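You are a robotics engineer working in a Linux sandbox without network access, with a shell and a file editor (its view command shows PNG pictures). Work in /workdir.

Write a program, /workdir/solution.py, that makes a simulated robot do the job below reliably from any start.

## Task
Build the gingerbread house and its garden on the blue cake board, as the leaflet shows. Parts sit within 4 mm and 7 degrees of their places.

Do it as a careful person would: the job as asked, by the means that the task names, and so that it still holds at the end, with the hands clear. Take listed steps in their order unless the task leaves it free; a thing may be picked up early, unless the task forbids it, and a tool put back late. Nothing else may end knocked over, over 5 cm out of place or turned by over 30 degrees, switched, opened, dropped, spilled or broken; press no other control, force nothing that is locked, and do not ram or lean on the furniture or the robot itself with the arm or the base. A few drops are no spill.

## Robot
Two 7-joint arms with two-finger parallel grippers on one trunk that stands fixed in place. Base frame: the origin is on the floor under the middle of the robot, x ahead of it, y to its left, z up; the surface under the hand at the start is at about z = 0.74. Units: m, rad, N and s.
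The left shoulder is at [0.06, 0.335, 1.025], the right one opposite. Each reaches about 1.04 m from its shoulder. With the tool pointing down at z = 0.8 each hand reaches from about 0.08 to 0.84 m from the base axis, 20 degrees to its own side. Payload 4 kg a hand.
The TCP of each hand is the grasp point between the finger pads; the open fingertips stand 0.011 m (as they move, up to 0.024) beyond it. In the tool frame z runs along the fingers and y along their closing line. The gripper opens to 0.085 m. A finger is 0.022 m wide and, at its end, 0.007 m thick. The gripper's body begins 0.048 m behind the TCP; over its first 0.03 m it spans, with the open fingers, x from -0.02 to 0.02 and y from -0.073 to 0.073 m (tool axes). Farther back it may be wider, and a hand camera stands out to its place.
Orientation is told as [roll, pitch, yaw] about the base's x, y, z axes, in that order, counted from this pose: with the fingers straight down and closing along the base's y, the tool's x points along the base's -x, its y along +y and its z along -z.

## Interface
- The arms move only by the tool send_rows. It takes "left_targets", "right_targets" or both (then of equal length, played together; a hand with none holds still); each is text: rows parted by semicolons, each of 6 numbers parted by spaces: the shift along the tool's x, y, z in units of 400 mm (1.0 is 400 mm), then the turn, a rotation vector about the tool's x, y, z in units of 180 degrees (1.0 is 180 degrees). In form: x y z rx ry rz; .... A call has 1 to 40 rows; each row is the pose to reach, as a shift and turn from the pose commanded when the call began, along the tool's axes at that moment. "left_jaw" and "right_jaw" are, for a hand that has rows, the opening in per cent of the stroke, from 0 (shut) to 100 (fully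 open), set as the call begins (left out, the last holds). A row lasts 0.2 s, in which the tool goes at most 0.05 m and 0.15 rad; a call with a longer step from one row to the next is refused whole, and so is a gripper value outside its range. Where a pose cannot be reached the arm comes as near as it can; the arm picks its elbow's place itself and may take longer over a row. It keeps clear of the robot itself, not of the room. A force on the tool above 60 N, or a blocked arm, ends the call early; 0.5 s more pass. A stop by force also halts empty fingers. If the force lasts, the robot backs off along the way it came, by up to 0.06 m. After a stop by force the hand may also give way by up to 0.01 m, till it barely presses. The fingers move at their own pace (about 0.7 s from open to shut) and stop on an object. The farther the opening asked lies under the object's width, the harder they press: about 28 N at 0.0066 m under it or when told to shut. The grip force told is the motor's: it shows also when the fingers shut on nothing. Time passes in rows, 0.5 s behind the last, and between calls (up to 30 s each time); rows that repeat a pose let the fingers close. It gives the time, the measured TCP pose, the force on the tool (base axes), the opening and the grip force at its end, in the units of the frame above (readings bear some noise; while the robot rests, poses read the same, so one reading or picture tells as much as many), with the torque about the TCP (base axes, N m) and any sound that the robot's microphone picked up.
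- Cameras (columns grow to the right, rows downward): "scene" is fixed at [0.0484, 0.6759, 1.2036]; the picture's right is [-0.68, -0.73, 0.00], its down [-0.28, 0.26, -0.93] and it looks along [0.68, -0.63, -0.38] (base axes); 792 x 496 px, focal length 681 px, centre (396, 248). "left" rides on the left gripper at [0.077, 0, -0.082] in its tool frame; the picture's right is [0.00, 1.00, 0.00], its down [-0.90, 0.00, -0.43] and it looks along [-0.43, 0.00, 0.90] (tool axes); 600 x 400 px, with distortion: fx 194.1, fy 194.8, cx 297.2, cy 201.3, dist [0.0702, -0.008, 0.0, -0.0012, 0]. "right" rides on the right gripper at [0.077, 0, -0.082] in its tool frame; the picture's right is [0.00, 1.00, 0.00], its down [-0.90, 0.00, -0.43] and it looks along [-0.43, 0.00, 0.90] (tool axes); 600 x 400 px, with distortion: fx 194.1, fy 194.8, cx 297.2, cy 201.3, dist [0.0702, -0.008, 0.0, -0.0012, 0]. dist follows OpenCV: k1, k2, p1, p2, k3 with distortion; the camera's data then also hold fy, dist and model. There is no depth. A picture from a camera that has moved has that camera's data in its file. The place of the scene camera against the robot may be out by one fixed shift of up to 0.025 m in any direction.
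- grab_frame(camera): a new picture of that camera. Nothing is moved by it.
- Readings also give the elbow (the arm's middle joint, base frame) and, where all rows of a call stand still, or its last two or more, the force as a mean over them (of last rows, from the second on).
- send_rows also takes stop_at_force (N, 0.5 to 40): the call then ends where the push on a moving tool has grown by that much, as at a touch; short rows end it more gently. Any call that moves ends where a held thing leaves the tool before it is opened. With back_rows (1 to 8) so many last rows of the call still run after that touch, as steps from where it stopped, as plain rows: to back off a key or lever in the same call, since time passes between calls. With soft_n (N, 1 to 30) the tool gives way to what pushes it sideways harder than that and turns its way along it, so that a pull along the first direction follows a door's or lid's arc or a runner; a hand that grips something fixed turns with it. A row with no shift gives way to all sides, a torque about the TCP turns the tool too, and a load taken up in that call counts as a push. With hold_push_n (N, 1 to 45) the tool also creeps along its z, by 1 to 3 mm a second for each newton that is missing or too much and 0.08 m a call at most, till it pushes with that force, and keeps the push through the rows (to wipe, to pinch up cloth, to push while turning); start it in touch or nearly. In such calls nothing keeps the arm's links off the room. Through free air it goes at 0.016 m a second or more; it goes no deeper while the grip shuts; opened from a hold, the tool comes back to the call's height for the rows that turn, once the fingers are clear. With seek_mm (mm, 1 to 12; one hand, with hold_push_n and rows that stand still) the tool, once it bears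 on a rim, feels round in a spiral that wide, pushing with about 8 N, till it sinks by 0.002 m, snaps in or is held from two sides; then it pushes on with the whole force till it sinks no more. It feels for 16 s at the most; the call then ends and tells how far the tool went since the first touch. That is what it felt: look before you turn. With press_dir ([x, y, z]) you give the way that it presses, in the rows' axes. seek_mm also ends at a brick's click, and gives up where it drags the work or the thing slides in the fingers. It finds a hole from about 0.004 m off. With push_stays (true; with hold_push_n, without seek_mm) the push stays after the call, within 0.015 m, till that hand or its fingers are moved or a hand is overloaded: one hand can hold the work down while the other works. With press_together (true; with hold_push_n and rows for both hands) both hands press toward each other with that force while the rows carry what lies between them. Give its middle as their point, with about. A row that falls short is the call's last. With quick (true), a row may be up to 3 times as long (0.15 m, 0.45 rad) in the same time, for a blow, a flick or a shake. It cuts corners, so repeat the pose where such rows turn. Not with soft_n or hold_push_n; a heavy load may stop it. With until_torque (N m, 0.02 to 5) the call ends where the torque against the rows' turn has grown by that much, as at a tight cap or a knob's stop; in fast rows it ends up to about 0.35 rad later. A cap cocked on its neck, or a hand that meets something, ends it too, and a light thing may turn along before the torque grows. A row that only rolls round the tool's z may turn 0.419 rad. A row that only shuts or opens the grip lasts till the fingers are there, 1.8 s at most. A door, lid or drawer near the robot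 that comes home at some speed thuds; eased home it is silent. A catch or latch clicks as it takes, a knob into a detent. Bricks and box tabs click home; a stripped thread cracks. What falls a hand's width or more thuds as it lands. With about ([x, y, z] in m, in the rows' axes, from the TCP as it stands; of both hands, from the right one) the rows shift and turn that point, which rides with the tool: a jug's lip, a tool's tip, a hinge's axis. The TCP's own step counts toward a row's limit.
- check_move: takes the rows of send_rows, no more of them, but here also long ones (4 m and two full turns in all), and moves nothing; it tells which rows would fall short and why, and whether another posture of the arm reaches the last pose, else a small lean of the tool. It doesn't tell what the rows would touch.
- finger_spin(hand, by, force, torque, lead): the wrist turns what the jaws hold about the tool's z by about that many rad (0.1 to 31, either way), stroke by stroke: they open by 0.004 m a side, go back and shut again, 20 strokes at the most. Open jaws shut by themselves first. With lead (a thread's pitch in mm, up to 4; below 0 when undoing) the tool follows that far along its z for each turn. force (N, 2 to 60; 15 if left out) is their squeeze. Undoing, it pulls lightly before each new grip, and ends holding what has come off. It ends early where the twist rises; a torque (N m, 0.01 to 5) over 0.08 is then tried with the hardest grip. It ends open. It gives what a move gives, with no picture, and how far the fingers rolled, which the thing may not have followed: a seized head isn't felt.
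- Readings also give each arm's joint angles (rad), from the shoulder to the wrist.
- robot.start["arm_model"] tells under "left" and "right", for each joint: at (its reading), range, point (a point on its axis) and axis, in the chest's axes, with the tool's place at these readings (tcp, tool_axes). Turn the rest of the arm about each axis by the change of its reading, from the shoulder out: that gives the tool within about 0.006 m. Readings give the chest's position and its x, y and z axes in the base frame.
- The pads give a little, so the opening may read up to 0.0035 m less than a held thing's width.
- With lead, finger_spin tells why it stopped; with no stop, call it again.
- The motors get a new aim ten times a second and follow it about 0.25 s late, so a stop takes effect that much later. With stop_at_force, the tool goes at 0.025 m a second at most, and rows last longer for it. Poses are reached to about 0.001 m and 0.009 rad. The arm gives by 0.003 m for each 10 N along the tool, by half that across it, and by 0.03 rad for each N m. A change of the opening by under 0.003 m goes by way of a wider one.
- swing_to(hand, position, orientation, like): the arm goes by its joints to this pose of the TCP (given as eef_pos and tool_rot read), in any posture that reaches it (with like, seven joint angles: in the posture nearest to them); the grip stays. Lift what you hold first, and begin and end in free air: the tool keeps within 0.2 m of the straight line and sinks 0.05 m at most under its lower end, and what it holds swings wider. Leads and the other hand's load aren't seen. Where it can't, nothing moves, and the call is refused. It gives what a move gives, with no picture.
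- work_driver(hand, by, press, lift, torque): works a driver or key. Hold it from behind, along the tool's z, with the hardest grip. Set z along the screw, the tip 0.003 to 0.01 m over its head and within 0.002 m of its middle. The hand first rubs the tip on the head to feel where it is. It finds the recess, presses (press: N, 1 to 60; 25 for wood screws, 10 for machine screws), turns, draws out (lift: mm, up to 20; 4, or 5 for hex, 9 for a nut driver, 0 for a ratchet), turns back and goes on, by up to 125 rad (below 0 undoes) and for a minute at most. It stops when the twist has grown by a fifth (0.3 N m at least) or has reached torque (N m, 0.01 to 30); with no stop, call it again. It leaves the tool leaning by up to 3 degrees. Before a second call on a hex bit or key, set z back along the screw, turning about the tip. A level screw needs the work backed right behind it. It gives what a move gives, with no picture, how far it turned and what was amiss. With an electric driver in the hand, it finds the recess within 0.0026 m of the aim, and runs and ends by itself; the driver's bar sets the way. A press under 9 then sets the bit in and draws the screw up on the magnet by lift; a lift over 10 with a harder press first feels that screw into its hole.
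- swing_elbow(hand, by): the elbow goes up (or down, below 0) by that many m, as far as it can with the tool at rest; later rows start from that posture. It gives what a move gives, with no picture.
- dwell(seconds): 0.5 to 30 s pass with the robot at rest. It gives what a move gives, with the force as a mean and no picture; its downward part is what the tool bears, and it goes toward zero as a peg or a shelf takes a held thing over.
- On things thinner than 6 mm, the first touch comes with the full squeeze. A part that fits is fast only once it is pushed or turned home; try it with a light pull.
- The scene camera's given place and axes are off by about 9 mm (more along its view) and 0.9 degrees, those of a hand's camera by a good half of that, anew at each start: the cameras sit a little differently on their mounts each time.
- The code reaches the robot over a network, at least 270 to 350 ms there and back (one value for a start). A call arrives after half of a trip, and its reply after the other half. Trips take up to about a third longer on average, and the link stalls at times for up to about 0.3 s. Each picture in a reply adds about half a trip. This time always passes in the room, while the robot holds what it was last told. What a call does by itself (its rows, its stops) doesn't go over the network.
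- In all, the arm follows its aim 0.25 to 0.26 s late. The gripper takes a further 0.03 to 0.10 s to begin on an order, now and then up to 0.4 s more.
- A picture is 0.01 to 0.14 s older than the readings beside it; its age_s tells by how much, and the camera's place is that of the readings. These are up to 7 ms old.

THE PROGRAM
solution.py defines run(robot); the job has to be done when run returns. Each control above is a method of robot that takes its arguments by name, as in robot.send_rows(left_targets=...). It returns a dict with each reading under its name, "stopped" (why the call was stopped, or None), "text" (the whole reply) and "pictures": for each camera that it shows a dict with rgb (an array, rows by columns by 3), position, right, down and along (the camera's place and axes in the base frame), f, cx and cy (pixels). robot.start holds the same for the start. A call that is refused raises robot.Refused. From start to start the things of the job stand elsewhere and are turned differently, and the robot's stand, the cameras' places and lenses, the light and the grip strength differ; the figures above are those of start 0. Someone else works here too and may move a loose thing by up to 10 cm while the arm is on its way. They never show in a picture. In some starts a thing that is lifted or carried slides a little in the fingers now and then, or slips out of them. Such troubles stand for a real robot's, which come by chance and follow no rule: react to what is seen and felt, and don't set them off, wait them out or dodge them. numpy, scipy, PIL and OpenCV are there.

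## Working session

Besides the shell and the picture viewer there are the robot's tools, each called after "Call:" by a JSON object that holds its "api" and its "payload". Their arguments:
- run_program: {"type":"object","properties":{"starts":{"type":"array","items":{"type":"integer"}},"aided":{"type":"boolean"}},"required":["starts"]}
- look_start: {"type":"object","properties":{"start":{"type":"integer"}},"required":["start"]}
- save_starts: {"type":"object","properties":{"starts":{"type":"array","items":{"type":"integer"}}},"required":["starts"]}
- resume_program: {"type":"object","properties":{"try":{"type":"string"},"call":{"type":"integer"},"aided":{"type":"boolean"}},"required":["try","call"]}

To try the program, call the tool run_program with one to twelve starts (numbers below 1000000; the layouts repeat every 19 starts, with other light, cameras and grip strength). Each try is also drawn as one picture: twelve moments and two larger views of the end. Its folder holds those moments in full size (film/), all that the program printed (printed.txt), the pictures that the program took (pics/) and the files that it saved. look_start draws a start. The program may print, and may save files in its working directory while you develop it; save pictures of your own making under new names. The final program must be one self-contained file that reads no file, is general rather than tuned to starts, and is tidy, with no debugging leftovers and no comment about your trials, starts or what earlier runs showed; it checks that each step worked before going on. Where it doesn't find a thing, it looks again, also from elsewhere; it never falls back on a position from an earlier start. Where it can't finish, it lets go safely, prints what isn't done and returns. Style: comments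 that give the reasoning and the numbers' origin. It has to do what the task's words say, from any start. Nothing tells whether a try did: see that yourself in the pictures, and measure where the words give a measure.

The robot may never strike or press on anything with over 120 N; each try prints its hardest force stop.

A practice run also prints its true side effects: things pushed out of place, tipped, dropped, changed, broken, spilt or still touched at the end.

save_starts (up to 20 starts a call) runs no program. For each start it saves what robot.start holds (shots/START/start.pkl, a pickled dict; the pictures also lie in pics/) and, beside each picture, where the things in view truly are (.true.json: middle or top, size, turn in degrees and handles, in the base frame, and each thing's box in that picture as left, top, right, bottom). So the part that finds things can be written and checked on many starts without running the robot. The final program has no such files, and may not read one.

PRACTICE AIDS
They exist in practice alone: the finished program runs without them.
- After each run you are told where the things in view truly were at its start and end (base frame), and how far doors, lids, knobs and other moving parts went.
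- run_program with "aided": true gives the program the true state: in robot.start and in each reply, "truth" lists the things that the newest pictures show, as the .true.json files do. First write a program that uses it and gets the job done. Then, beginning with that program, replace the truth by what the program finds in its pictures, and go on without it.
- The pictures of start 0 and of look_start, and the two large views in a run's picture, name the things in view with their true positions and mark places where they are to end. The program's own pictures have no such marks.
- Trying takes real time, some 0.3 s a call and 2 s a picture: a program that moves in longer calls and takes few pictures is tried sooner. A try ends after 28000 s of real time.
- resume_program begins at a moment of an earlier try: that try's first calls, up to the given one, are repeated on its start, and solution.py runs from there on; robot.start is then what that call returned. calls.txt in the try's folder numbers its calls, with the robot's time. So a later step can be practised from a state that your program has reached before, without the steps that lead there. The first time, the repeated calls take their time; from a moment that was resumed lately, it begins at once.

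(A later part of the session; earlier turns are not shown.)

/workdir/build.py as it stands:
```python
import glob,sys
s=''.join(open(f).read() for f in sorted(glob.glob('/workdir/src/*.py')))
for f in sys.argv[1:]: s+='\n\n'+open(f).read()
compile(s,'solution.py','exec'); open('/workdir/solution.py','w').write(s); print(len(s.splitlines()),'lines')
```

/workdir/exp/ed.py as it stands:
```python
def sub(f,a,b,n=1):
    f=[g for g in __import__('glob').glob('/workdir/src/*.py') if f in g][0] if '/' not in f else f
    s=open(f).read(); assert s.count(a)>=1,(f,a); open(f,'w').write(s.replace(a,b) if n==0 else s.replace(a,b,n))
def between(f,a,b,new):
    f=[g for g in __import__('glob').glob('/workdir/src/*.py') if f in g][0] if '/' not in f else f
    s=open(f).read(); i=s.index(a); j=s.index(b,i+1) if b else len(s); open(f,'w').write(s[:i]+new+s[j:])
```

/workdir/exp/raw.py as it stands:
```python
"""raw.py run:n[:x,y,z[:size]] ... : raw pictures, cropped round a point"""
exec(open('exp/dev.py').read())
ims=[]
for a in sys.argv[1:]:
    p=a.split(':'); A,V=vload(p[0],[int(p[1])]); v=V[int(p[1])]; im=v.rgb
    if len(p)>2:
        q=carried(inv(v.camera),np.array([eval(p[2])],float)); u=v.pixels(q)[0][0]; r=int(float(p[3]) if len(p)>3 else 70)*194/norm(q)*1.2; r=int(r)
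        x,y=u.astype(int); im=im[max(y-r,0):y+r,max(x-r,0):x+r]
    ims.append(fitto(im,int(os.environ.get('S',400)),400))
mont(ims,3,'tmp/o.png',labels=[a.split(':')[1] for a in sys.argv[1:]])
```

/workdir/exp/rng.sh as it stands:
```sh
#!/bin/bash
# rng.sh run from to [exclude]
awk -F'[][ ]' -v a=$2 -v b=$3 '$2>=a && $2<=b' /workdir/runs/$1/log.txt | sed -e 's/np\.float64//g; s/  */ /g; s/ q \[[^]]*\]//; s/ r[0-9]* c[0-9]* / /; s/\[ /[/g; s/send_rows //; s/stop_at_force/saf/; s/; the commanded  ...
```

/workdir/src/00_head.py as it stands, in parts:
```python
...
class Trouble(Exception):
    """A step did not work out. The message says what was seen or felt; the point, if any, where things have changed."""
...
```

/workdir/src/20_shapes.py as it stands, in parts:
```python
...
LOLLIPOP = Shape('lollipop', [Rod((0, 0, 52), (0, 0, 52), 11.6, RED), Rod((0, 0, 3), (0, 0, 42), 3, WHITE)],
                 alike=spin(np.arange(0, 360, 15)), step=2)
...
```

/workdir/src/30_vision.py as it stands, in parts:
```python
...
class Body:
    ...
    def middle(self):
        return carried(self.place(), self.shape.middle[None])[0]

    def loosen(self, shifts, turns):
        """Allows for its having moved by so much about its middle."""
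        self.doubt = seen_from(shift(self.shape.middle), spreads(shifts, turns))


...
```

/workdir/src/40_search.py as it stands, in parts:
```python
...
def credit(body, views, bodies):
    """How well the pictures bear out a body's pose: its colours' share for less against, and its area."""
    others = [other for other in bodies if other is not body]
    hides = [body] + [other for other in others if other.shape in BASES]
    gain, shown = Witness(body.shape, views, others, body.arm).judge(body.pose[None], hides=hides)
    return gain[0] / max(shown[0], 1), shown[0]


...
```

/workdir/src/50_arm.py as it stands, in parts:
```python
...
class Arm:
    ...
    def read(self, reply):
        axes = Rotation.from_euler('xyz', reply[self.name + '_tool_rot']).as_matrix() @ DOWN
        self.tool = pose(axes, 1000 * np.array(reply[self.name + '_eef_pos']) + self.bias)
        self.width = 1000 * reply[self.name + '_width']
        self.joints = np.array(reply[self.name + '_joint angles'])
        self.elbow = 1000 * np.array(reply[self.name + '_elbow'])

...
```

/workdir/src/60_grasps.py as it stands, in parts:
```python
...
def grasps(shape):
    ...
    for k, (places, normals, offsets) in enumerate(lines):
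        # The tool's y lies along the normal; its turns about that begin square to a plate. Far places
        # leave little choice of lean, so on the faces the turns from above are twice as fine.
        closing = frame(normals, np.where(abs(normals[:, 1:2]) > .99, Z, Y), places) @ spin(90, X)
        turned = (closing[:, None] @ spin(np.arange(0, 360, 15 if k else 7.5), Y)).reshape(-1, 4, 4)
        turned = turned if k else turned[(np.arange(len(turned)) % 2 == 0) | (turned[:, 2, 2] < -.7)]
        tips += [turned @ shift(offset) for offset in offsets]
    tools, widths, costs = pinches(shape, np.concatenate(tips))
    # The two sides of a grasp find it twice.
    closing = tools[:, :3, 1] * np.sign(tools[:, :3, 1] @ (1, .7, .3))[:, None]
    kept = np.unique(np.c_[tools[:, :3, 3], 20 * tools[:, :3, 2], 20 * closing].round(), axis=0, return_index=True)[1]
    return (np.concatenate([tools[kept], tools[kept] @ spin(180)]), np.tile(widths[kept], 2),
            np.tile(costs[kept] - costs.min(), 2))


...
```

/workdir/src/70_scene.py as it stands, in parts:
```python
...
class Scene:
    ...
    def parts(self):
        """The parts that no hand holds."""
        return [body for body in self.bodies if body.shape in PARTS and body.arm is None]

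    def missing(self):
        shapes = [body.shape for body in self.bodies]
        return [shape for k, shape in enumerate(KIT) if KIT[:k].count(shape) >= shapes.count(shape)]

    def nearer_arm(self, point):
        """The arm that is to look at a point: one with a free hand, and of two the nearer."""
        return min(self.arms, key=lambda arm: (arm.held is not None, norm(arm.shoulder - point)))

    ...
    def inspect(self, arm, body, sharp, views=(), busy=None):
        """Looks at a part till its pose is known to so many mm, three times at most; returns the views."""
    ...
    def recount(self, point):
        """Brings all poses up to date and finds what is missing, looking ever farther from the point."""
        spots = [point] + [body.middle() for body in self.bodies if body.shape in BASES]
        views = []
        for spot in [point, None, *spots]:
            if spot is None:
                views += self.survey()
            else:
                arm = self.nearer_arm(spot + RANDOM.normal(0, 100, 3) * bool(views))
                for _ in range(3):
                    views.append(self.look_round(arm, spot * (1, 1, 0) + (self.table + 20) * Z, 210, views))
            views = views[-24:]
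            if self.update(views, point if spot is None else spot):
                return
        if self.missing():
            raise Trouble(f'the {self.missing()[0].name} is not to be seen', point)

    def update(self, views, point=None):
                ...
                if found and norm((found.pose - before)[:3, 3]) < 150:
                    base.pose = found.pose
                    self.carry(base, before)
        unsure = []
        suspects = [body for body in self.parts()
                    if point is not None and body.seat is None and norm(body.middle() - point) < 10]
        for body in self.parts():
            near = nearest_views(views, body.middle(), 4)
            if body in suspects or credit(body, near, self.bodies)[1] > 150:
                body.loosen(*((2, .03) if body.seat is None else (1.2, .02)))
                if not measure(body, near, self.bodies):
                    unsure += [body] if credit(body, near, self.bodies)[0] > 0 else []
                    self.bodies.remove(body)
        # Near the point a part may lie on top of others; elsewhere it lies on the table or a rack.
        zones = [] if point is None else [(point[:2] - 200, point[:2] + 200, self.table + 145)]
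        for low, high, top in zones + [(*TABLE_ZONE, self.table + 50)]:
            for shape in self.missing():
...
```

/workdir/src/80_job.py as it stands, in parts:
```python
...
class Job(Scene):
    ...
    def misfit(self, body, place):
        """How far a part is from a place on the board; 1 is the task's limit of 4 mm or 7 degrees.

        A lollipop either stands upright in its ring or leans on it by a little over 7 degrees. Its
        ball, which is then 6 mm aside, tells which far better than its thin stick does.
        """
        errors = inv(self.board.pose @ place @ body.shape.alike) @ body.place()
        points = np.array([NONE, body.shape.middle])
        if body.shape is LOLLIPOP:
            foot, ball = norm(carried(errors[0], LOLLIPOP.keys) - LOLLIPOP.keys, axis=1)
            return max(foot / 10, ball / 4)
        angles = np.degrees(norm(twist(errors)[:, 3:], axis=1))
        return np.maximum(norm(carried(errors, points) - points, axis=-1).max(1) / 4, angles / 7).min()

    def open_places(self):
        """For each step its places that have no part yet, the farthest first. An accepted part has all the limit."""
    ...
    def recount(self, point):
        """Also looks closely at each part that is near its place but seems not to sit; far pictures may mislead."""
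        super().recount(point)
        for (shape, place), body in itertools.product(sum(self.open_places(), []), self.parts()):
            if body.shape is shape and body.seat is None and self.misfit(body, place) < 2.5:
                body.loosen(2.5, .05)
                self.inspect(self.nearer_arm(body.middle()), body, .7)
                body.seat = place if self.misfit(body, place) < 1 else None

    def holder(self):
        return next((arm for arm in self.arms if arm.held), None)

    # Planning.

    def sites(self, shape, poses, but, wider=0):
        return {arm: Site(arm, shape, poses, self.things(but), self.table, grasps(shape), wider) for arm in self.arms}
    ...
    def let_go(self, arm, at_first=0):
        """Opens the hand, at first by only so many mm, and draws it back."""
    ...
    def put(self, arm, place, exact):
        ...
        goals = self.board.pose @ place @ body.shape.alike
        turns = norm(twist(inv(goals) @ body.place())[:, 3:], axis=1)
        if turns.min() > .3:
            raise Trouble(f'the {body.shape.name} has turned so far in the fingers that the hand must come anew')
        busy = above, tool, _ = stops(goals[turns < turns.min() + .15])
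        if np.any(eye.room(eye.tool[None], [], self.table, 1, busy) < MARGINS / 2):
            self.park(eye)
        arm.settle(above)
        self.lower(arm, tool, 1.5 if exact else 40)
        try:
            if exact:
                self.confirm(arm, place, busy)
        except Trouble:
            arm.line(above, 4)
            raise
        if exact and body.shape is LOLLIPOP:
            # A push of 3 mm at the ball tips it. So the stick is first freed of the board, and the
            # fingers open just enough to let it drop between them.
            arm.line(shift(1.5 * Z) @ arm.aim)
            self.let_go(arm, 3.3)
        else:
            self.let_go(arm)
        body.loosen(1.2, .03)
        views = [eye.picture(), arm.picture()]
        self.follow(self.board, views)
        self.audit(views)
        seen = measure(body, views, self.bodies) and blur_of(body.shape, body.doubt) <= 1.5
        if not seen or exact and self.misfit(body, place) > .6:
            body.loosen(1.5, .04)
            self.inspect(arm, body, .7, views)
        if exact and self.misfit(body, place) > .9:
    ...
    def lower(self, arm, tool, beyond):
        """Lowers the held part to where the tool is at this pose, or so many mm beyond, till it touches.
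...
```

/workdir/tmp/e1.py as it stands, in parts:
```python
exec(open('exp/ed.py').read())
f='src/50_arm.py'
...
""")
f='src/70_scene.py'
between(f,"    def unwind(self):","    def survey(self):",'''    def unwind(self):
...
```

```bash
cd /workdir && export OMP_NUM_THREADS=1 OPENBLAS_NUM_THREADS=1; W=170 bash exp/rng.sh 021_start81 290 460 | grep -E 'forked|pic|PRINT|door' | cut -c1-170; W=170 bash exp/rng.sh 021_start86 755 800 | grep -E 'pointed|pic|PRINT' | cut -c1-170; python exp/raw.py 021_start81:{53,54,55,56,58,60,62,64}:443,457,780:250
```

```text
[290 s469] pic 51 right
[290 s469] measure door gable True [50, 51] moved [-0.3 0.9 1.3 0. 0.2 0.4] blur 0.60 fit 281 0.84 credit 0.90 3070 (0.8s)
[296 s483] pic 52 right
[297 s483] pic 53 left
[297 s483] measure door gable True [52, 53] moved [0.4 0.2 -0.1 0.1 -0.2 -0. ] blur 0.75 fit 220 0.85 credit 0.90 2094 (0.8s)
[304 s494] pic 54 right
[304 s494] measure door gable True [52, 53, 54] moved [0.4 -0.2 -0. -0.1 -0.7 -0.1] blur 0.55 fit 373 0.78 credit 0.85 5112 (0.7s)
[305 s499] PRINT Trouble: the door gable did not go home.
[311 s505] pic 55 right
[322 s520] pic 56 right
[345 s544] pic 57 right
[345 s544] measure forked tree half False [57, 55] moved [0. -0. 0. -0. -0. 0.] blur 3.91 fit 225 0.24 credit -0.15 186 (0.8s)
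[345 s544] measure forked tree half True [57, 55] moved [0.1 -1. 0.9 -1.5 -0.2 1.6] blur 2.56 fit 168 0.51 credit 0.11 164 (0.8s)
[345 s544] search forked tree half None (0.1s)
[345 s544] search forked tree half None (0.2s)
[345 s544] measure forked tree half False [55, 56, 57] moved [0. 0. 0. 0. -0. 0.] blur 7.17 fit 32 0.00 credit -0.89 780 (1.5s)
[345 s544] measure forked tree half False [55, 57, 56] moved [0. 0. -0. 0. -0. 0.] blur 7.17 fit 425 0.00 credit -0.98 2712 (1.5s)
[352 s566] pic 58 right
[355 s569] pic 59 right
[358 s572] pic 60 right
[363 s578] pic 61 right
[366 s582] pic 62 right
[369 s586] pic 63 right
[372 s590] pic 64 right
[372 s590] measure forked tree half True [64, 57, 55] moved [1.5 0. -0.1 0.2 -0.8 0.1] blur 2.32 fit 287 0.47 credit 0.15 297 (1.1s)
[372 s590] search forked tree half None (0.5s)
[372 s590] search forked tree half None (1.8s)
[372 s590] measure forked tree half False [55, 56, 57, 64] moved [0. -0. 0. -0. -0. -0.] blur 7.17 fit 93 0.00 credit -0.89 784 (1.5s)
[372 s590] measure forked tree half False [55, 57, 56, 64] moved [0. 0. 0. -0. -0. -0.] blur 7.17 fit 570 0.00 credit -0.97 3108 (1.7s)
[378 s621] pic 65 right
[388 s637] pic 66 right
[393 s645] pic 67 right
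[393 s645] measure forked tree half True [64, 57, 55] moved [1. -0.2 0.2 0.1 -0.8 0.1] blur 2.32 fit 285 0.46 credit 0.16 299 (1.6s)
[393 s645] search forked tree half None (0.7s)
[393 s645] search forked tree half None (2.3s)
[393 s645] measure forked tree half False [67, 65, 55, 66] moved [0. 0. 0. -0. -0. -0.] blur 7.17 fit 211 0.00 credit -0.92 1594 (1.6s)
[393 s645] measure forked tree half False [55, 57, 66, 65] moved [0. 0. 0. -0. -0. -0.] blur 7.17 fit 473 0.00 credit -0.96 3516 (2.0s)
[399 s680] pic 68 right
[408 s693] pic 69 right
[425 s718] pic 70 right
[425 s718] measure forked tree half True [68, 64, 57, 69] moved [0.7 0.4 -0.6 0.7 -0. -1.6] blur 2.55 fit 343 0.40 credit 0.19 358 (2.1s)
[425 s718] search forked tree half None (0.8s)
[425 s718] search forked tree half None (2.7s)
[425 s718] measure forked tree half False [67, 65, 69, 55] moved [0. 0. 0. 0. -0. -0.] blur 7.17 fit 276 0.01 credit -0.95 1576 (1.4s)
[425 s718] measure forked tree half False [69, 55, 57, 70] moved [0. 0. 0. 0. -0. -0.] blur 7.17 fit 535 0.00 credit -0.95 4044 (2.0s)
[440 s760] pic 71 right
[449 s771] pic 72 right
[456 s779] pic 73 right
[456 s779] measure forked tree half True [72, 73, 71, 68] moved [-2.2 0.5 -0.7 0.4 0.8 -0.4] blur 1.94 fit 461 0.52 credit 0.44 660 (1.6s)
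[456 s779] search forked tree half [450.1 435.5 778.2] z[-0.13 0.93 -0.34] x[-0.09 0.33 0.94] (3.3s)
[456 s779] PUT left door gable [0. -17. 0.]
[459 s804] pic 74 left
[755 s1197] PRINT Trouble: the lollipop did not go home.
[759 s1201] pic 127 left
[766 s1210] pic 128 left
[769 s1214] pic 129 left
[769 s1214] measure pointed tree half False [129, 127, 128] moved [0. -0. 0. 0. 0. -0.] blur 2.59 fit 248 0.36 credit 0.26 371 (1.3s)
[769 s1214] search pointed tree half None (0.1s)
[769 s1214] search pointed tree half None (0.1s)
[769 s1214] measure pointed tree half True [129, 127, 128] moved [-0.1 -4.4 -0.6 -2.5 0.2 -10.9] blur 2.03 fit 204 0.57 credit 0.17 299 (1.0s)
[773 s1226] pic 130 left
[773 s1226] measure pointed tree half True [130] moved [0.2 0.6 0.6 0. -0.5 1.6] blur 4.46 fit 66 0.55 credit 0.73 68 (0.7s)
[778 s1234] pic 131 left
[778 s1234] measure pointed tree half True [130, 131] moved [0.1 0.2 1.7 0.2 -0.6 1.6] blur 2.23 fit 168 0.51 credit 0.74 273 (0.9s)
[781 s1239] pic 132 left
[781 s1239] measure pointed tree half True [130, 131, 132] moved [0.6 1.7 1.8 0.9 -1. 4.1] blur 1.39 fit 246 0.51 credit 0.82 670 (1.2s)
[796 s1264] pic 133 rightTraceback (most recent call last):
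  File "/workdir/exp/raw.py", line 9, in <module>
    ims.append(fitto(im,int(os.environ.get('S',400)),400))
               ~~~~~^^^^^^^^^^^^^^^^^^^^^^^^^^^^^^^^^^^^^
  File "<string>", line 35, in fitto
ZeroDivisionError: division by zero
```

View /workdir/tmp/o.png

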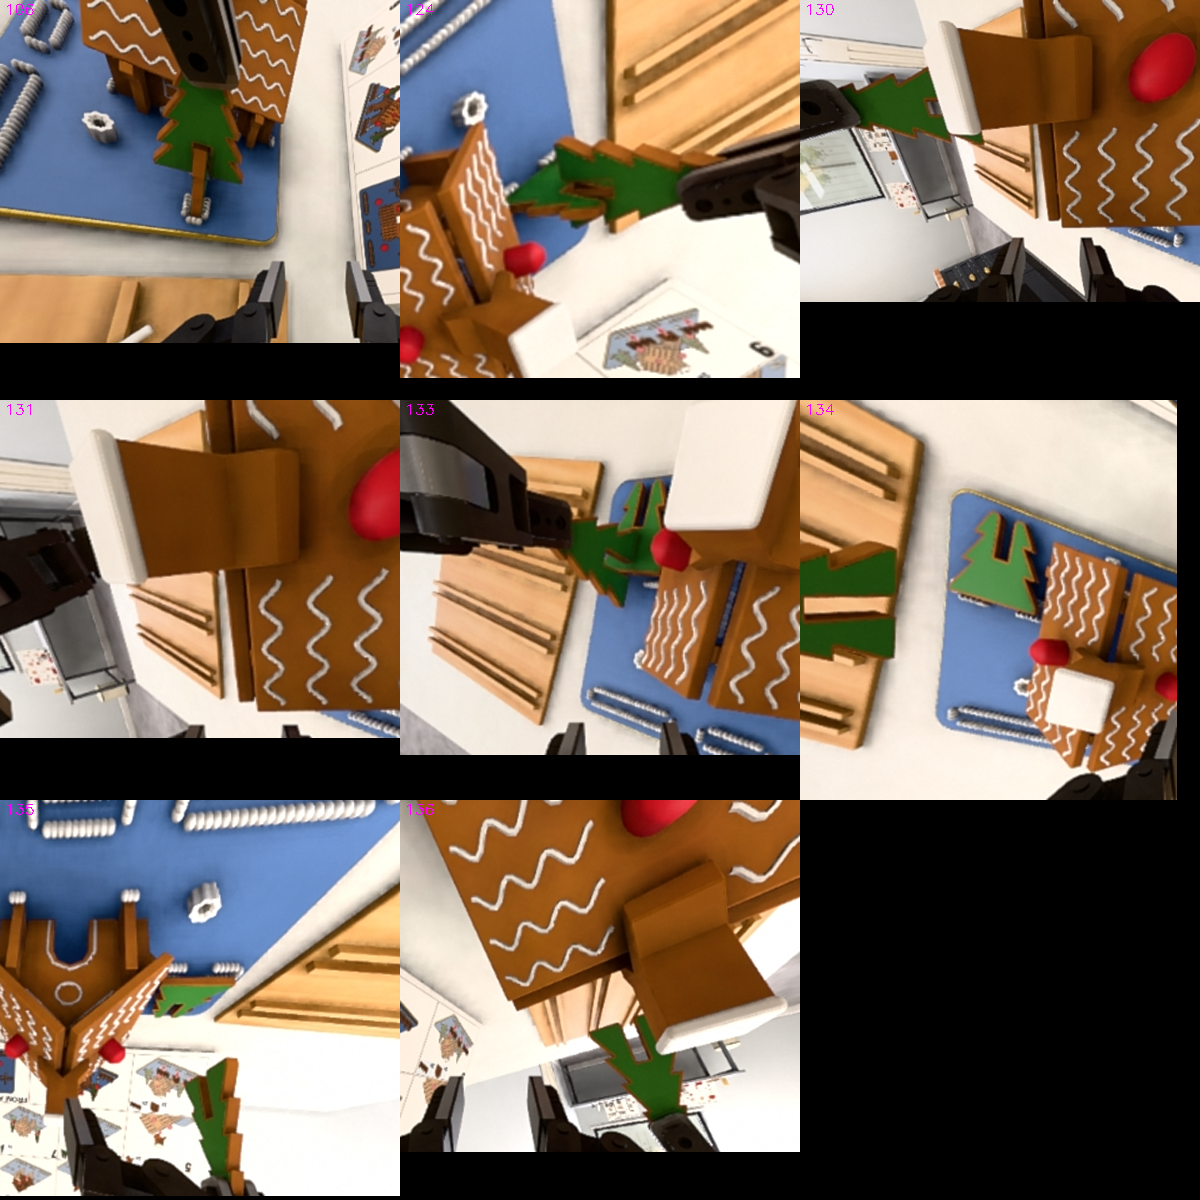

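```bash
cd /workdir && sed -n '/^class Body/,/^def /p' src/*.py | head -40; sed -n '/^def measure/,/^def /p' src/*.py; grep -h -E '^\[1[3-7][0-9] .*measure' runs/021_*/log.txt | awk '{print $(NF-1), $6}' | sort -n | head -12 | tr '\n' ';'
```

```text
class Body:
    """A thing and its pose: in the base frame or, while an arm holds it, in that arm's tool frame."""

    def __init__(self, shape, at, doubt=spreads(5, .05)):
        self.shape, self.pose, self.doubt, self.arm, self.seat = shape, at, doubt, None, None

    def place(self, view=None):
        """Its pose in the base frame, now or in a view."""
        if self.arm is None:
            return self.pose
        return (view.tools[self.arm] if view else self.arm.tool) @ self.pose

    def middle(self):
        return carried(self.place(), self.shape.middle[None])[0]

    def loosen(self, shifts, turns):
        """Allows for its having moved by so much about its middle."""
        self.doubt = seen_from(shift(self.shape.middle), spreads(shifts, turns))


def white_of(rgb):
def measure(body, views, bodies, hint=None):
    """Fits a body to the pictures, near where it is thought to be; returns whether they bear it out.

    The fit is tried with a short and a long reach for the edges, from the hinted pose and, unless
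    most edges are found, from those of many likely poses that agree best with the colours.
    An unlikely result must be up to a third better than a likely one.
    """
    if body.shape is LOLLIPOP and not find_stick(body, views, bodies):
        return False
    known, best, result = (body.pose, body.doubt), (0, 0), None

    def starts():
        yield known[0], (2, 2, 2)
        yield (known[0], (6, 4, 3, 2, 2)) if hint is None else (hint, (3, 2, 2))
        if best[1] < .65:
            steps = RANDOM.multivariate_normal(np.zeros(6), known[1], 3000) * RANDOM.choice((1, 2, 5), (3000, 1))
            poses = known[0] @ untwist(steps)
            witness = Witness(body.shape, views, [other for other in bodies if other is not body], body.arm)
            for at in poses[np.argsort(-witness.judge(poses, 100)[0])[:4]]:
                yield at, (5, 3, 2, 2)

    for start, reaches in starts():
        body.pose, body.doubt = known
        shown, share = fit(views, [body], bodies, reaches, start=start)[0]
        colours, moved = credit(body, views, bodies)[0], twist(inv(known[0]) @ body.pose)
        worth = share * (1 + min(colours, 1)) * (1 - ramp(np.sqrt(moved @ inv(known[1]) @ moved), 1.5, 4.5) / 4)
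        if shown > 12 and share > .4 and colours > .1 and worth > 1.03 * best[0]:
            best, result = (worth, share), (body.pose, body.doubt)
    body.pose, body.doubt = result or known
    return result is not None


def search(shape, views, bodies, low, high, floor):
290 ball;297 lollipop;365 ball;404 lollipop;408 ball;414 ball;426 lollipop;442 lollipop;492 ball;505 lollipop;522 ball;526 ball;
```

```bash
cd /workdir && cat > tmp/e3.py <<'E'
exec(open('exp/ed.py').read())
f='src/80_job.py'
sub(f,'''        """How far a part is from a place on the board; 1 is the task's limit of 4 mm or 7 degrees.

        A lollipop either stands upright in its ring or leans on it by a little over 7 degrees. Its
        ball, which is then 6 mm aside, tells which far better than its thin stick does.
''','''        """How far a part is from a place on the board; 1 is the task's 4 mm, or 5.5 of its 7 degrees.

        A part either stands upright or leans on its beads or its ring, by a little over 7 degrees. A
        lollipop's ball, which is then 6 mm aside, tells which far better than its thin stick does.
''')
sub(f,"angles / 7).min()","angles / 5.5).min()")
sub(f,'''        """Also looks closely at each part that is near its place but seems not to sit; far pictures may mislead."""
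        super().recount(point)
        for (shape, place), body in itertools.product(sum(self.open_places(), []), self.parts()):
            if body.shape is shape and body.seat is None and self.misfit(body, place) < 2.5:
                body.loosen(2.5, .05)
                self.inspect(self.nearer_arm(body.middle()), body, .7)
                body.seat = place if self.misfit(body, place) < 1 else None
''','''        """Also looks closely at each part that is near its place but seems not to sit; far pictures may mislead.

        A part that is not found holds the work up only when its turn has come.
        """
        super().recount(point)
        for (shape, place), body in itertools.product(sum(self.open_places(), []), self.parts()):
            if body.shape is shape and body.seat is None and self.misfit(body, place) < 2.5:
                body.loosen(3, .1)
                self.inspect(self.nearer_arm(body.middle()), body, .7)
                body.seat = place if self.misfit(body, place) < 1 else None
        for shape, _ in sum(self.open_places(), [])[:1]:
            if shape in self.missing():
                raise Trouble(f'the {shape.name} is not to be seen', point)
''')
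sub(f,'''        self.lower(arm, tool, 1.5 if exact else 40)
''','''        self.lower(arm, tool, 40 if not exact else 2.3 if body.shape is LOLLIPOP else 1.5)
''')
between(f,"        if exact and body.shape is LOLLIPOP:","        body.loosen(1.2, .03)",'''        # A drop, or a push of 3 mm at the ball, tips a lollipop. So it has been lowered till it surely
        # bears on the board, and the fingers stay close round it while it comes to rest.
        self.let_go(arm, 3.3 if exact and body.shape is LOLLIPOP else 0)
''')
f='src/70_scene.py'
sub(f,'''        if self.missing():
            raise Trouble(f'the {self.missing()[0].name} is not to be seen', point)
''','')
sub(f,"credit(body, near, self.bodies)[1] > 150:","credit(body, near, self.bodies)[1] > (400 if body.seat is None else 150):")
f='src/60_grasps.py'
sub(f,'''    # The two sides of a grasp find it twice.
''','''    if shape is LOLLIPOP:           # a pad that lies partly under the ball nudges it as the hand opens
        costs += 2 * abs(tools[:, 2, 1])
    # The two sides of a grasp find it twice.
''')
E
python tmp/e3.py; awk 'length>120' src/*.py; python build.py exp/hooks.py; time bash exp/dall.sh 17 2 5 8
```

```text
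2471 lines
d17.txt:      choose 31.7 right 1.6s
d17.txt:== done 17 True calls 333 rows 2158 pics 134 cpu 17 MB 294
d2.txt:      choose 10.4 right 1.1s
d2.txt:      choose 12.9 right 1.3s
d2.txt:      choose 14.4 right 0.7s
d2.txt:== done 2 True calls 327 rows 2080 pics 129 cpu 19 MB 302
d5.txt:== done 5 True calls 329 rows 2062 pics 129 cpu 17 MB 315
d8.txt:== done 8 True calls 317 rows 1964 pics 128 cpu 17 MB 286
real	0m36.734s
user	1m9.463s
sys	0m0.939s
```

```bash
cd /workdir; ls; wc -l src/*; ls runs 2>/dev/null | tail -20
```

```text
build.py
exp
pics
runs
shots
solution.py
src
start0
tmp
    30 src/00_head.py
    96 src/10_geometry.py
   335 src/20_shapes.py
   288 src/30_vision.py
   276 src/40_search.py
   313 src/50_arm.py
   216 src/60_grasps.py
   305 src/70_scene.py
   497 src/80_job.py
  2356 total
016_start9
017_start24
018_start33
018_start39
018_start42
018_start44
018_start45
018_start51
018_start59
018_start74
019_start74
020_start74
021_start76
021_start78
021_start81
021_start84
021_start86
021_start87
021_start91
021_start93
```

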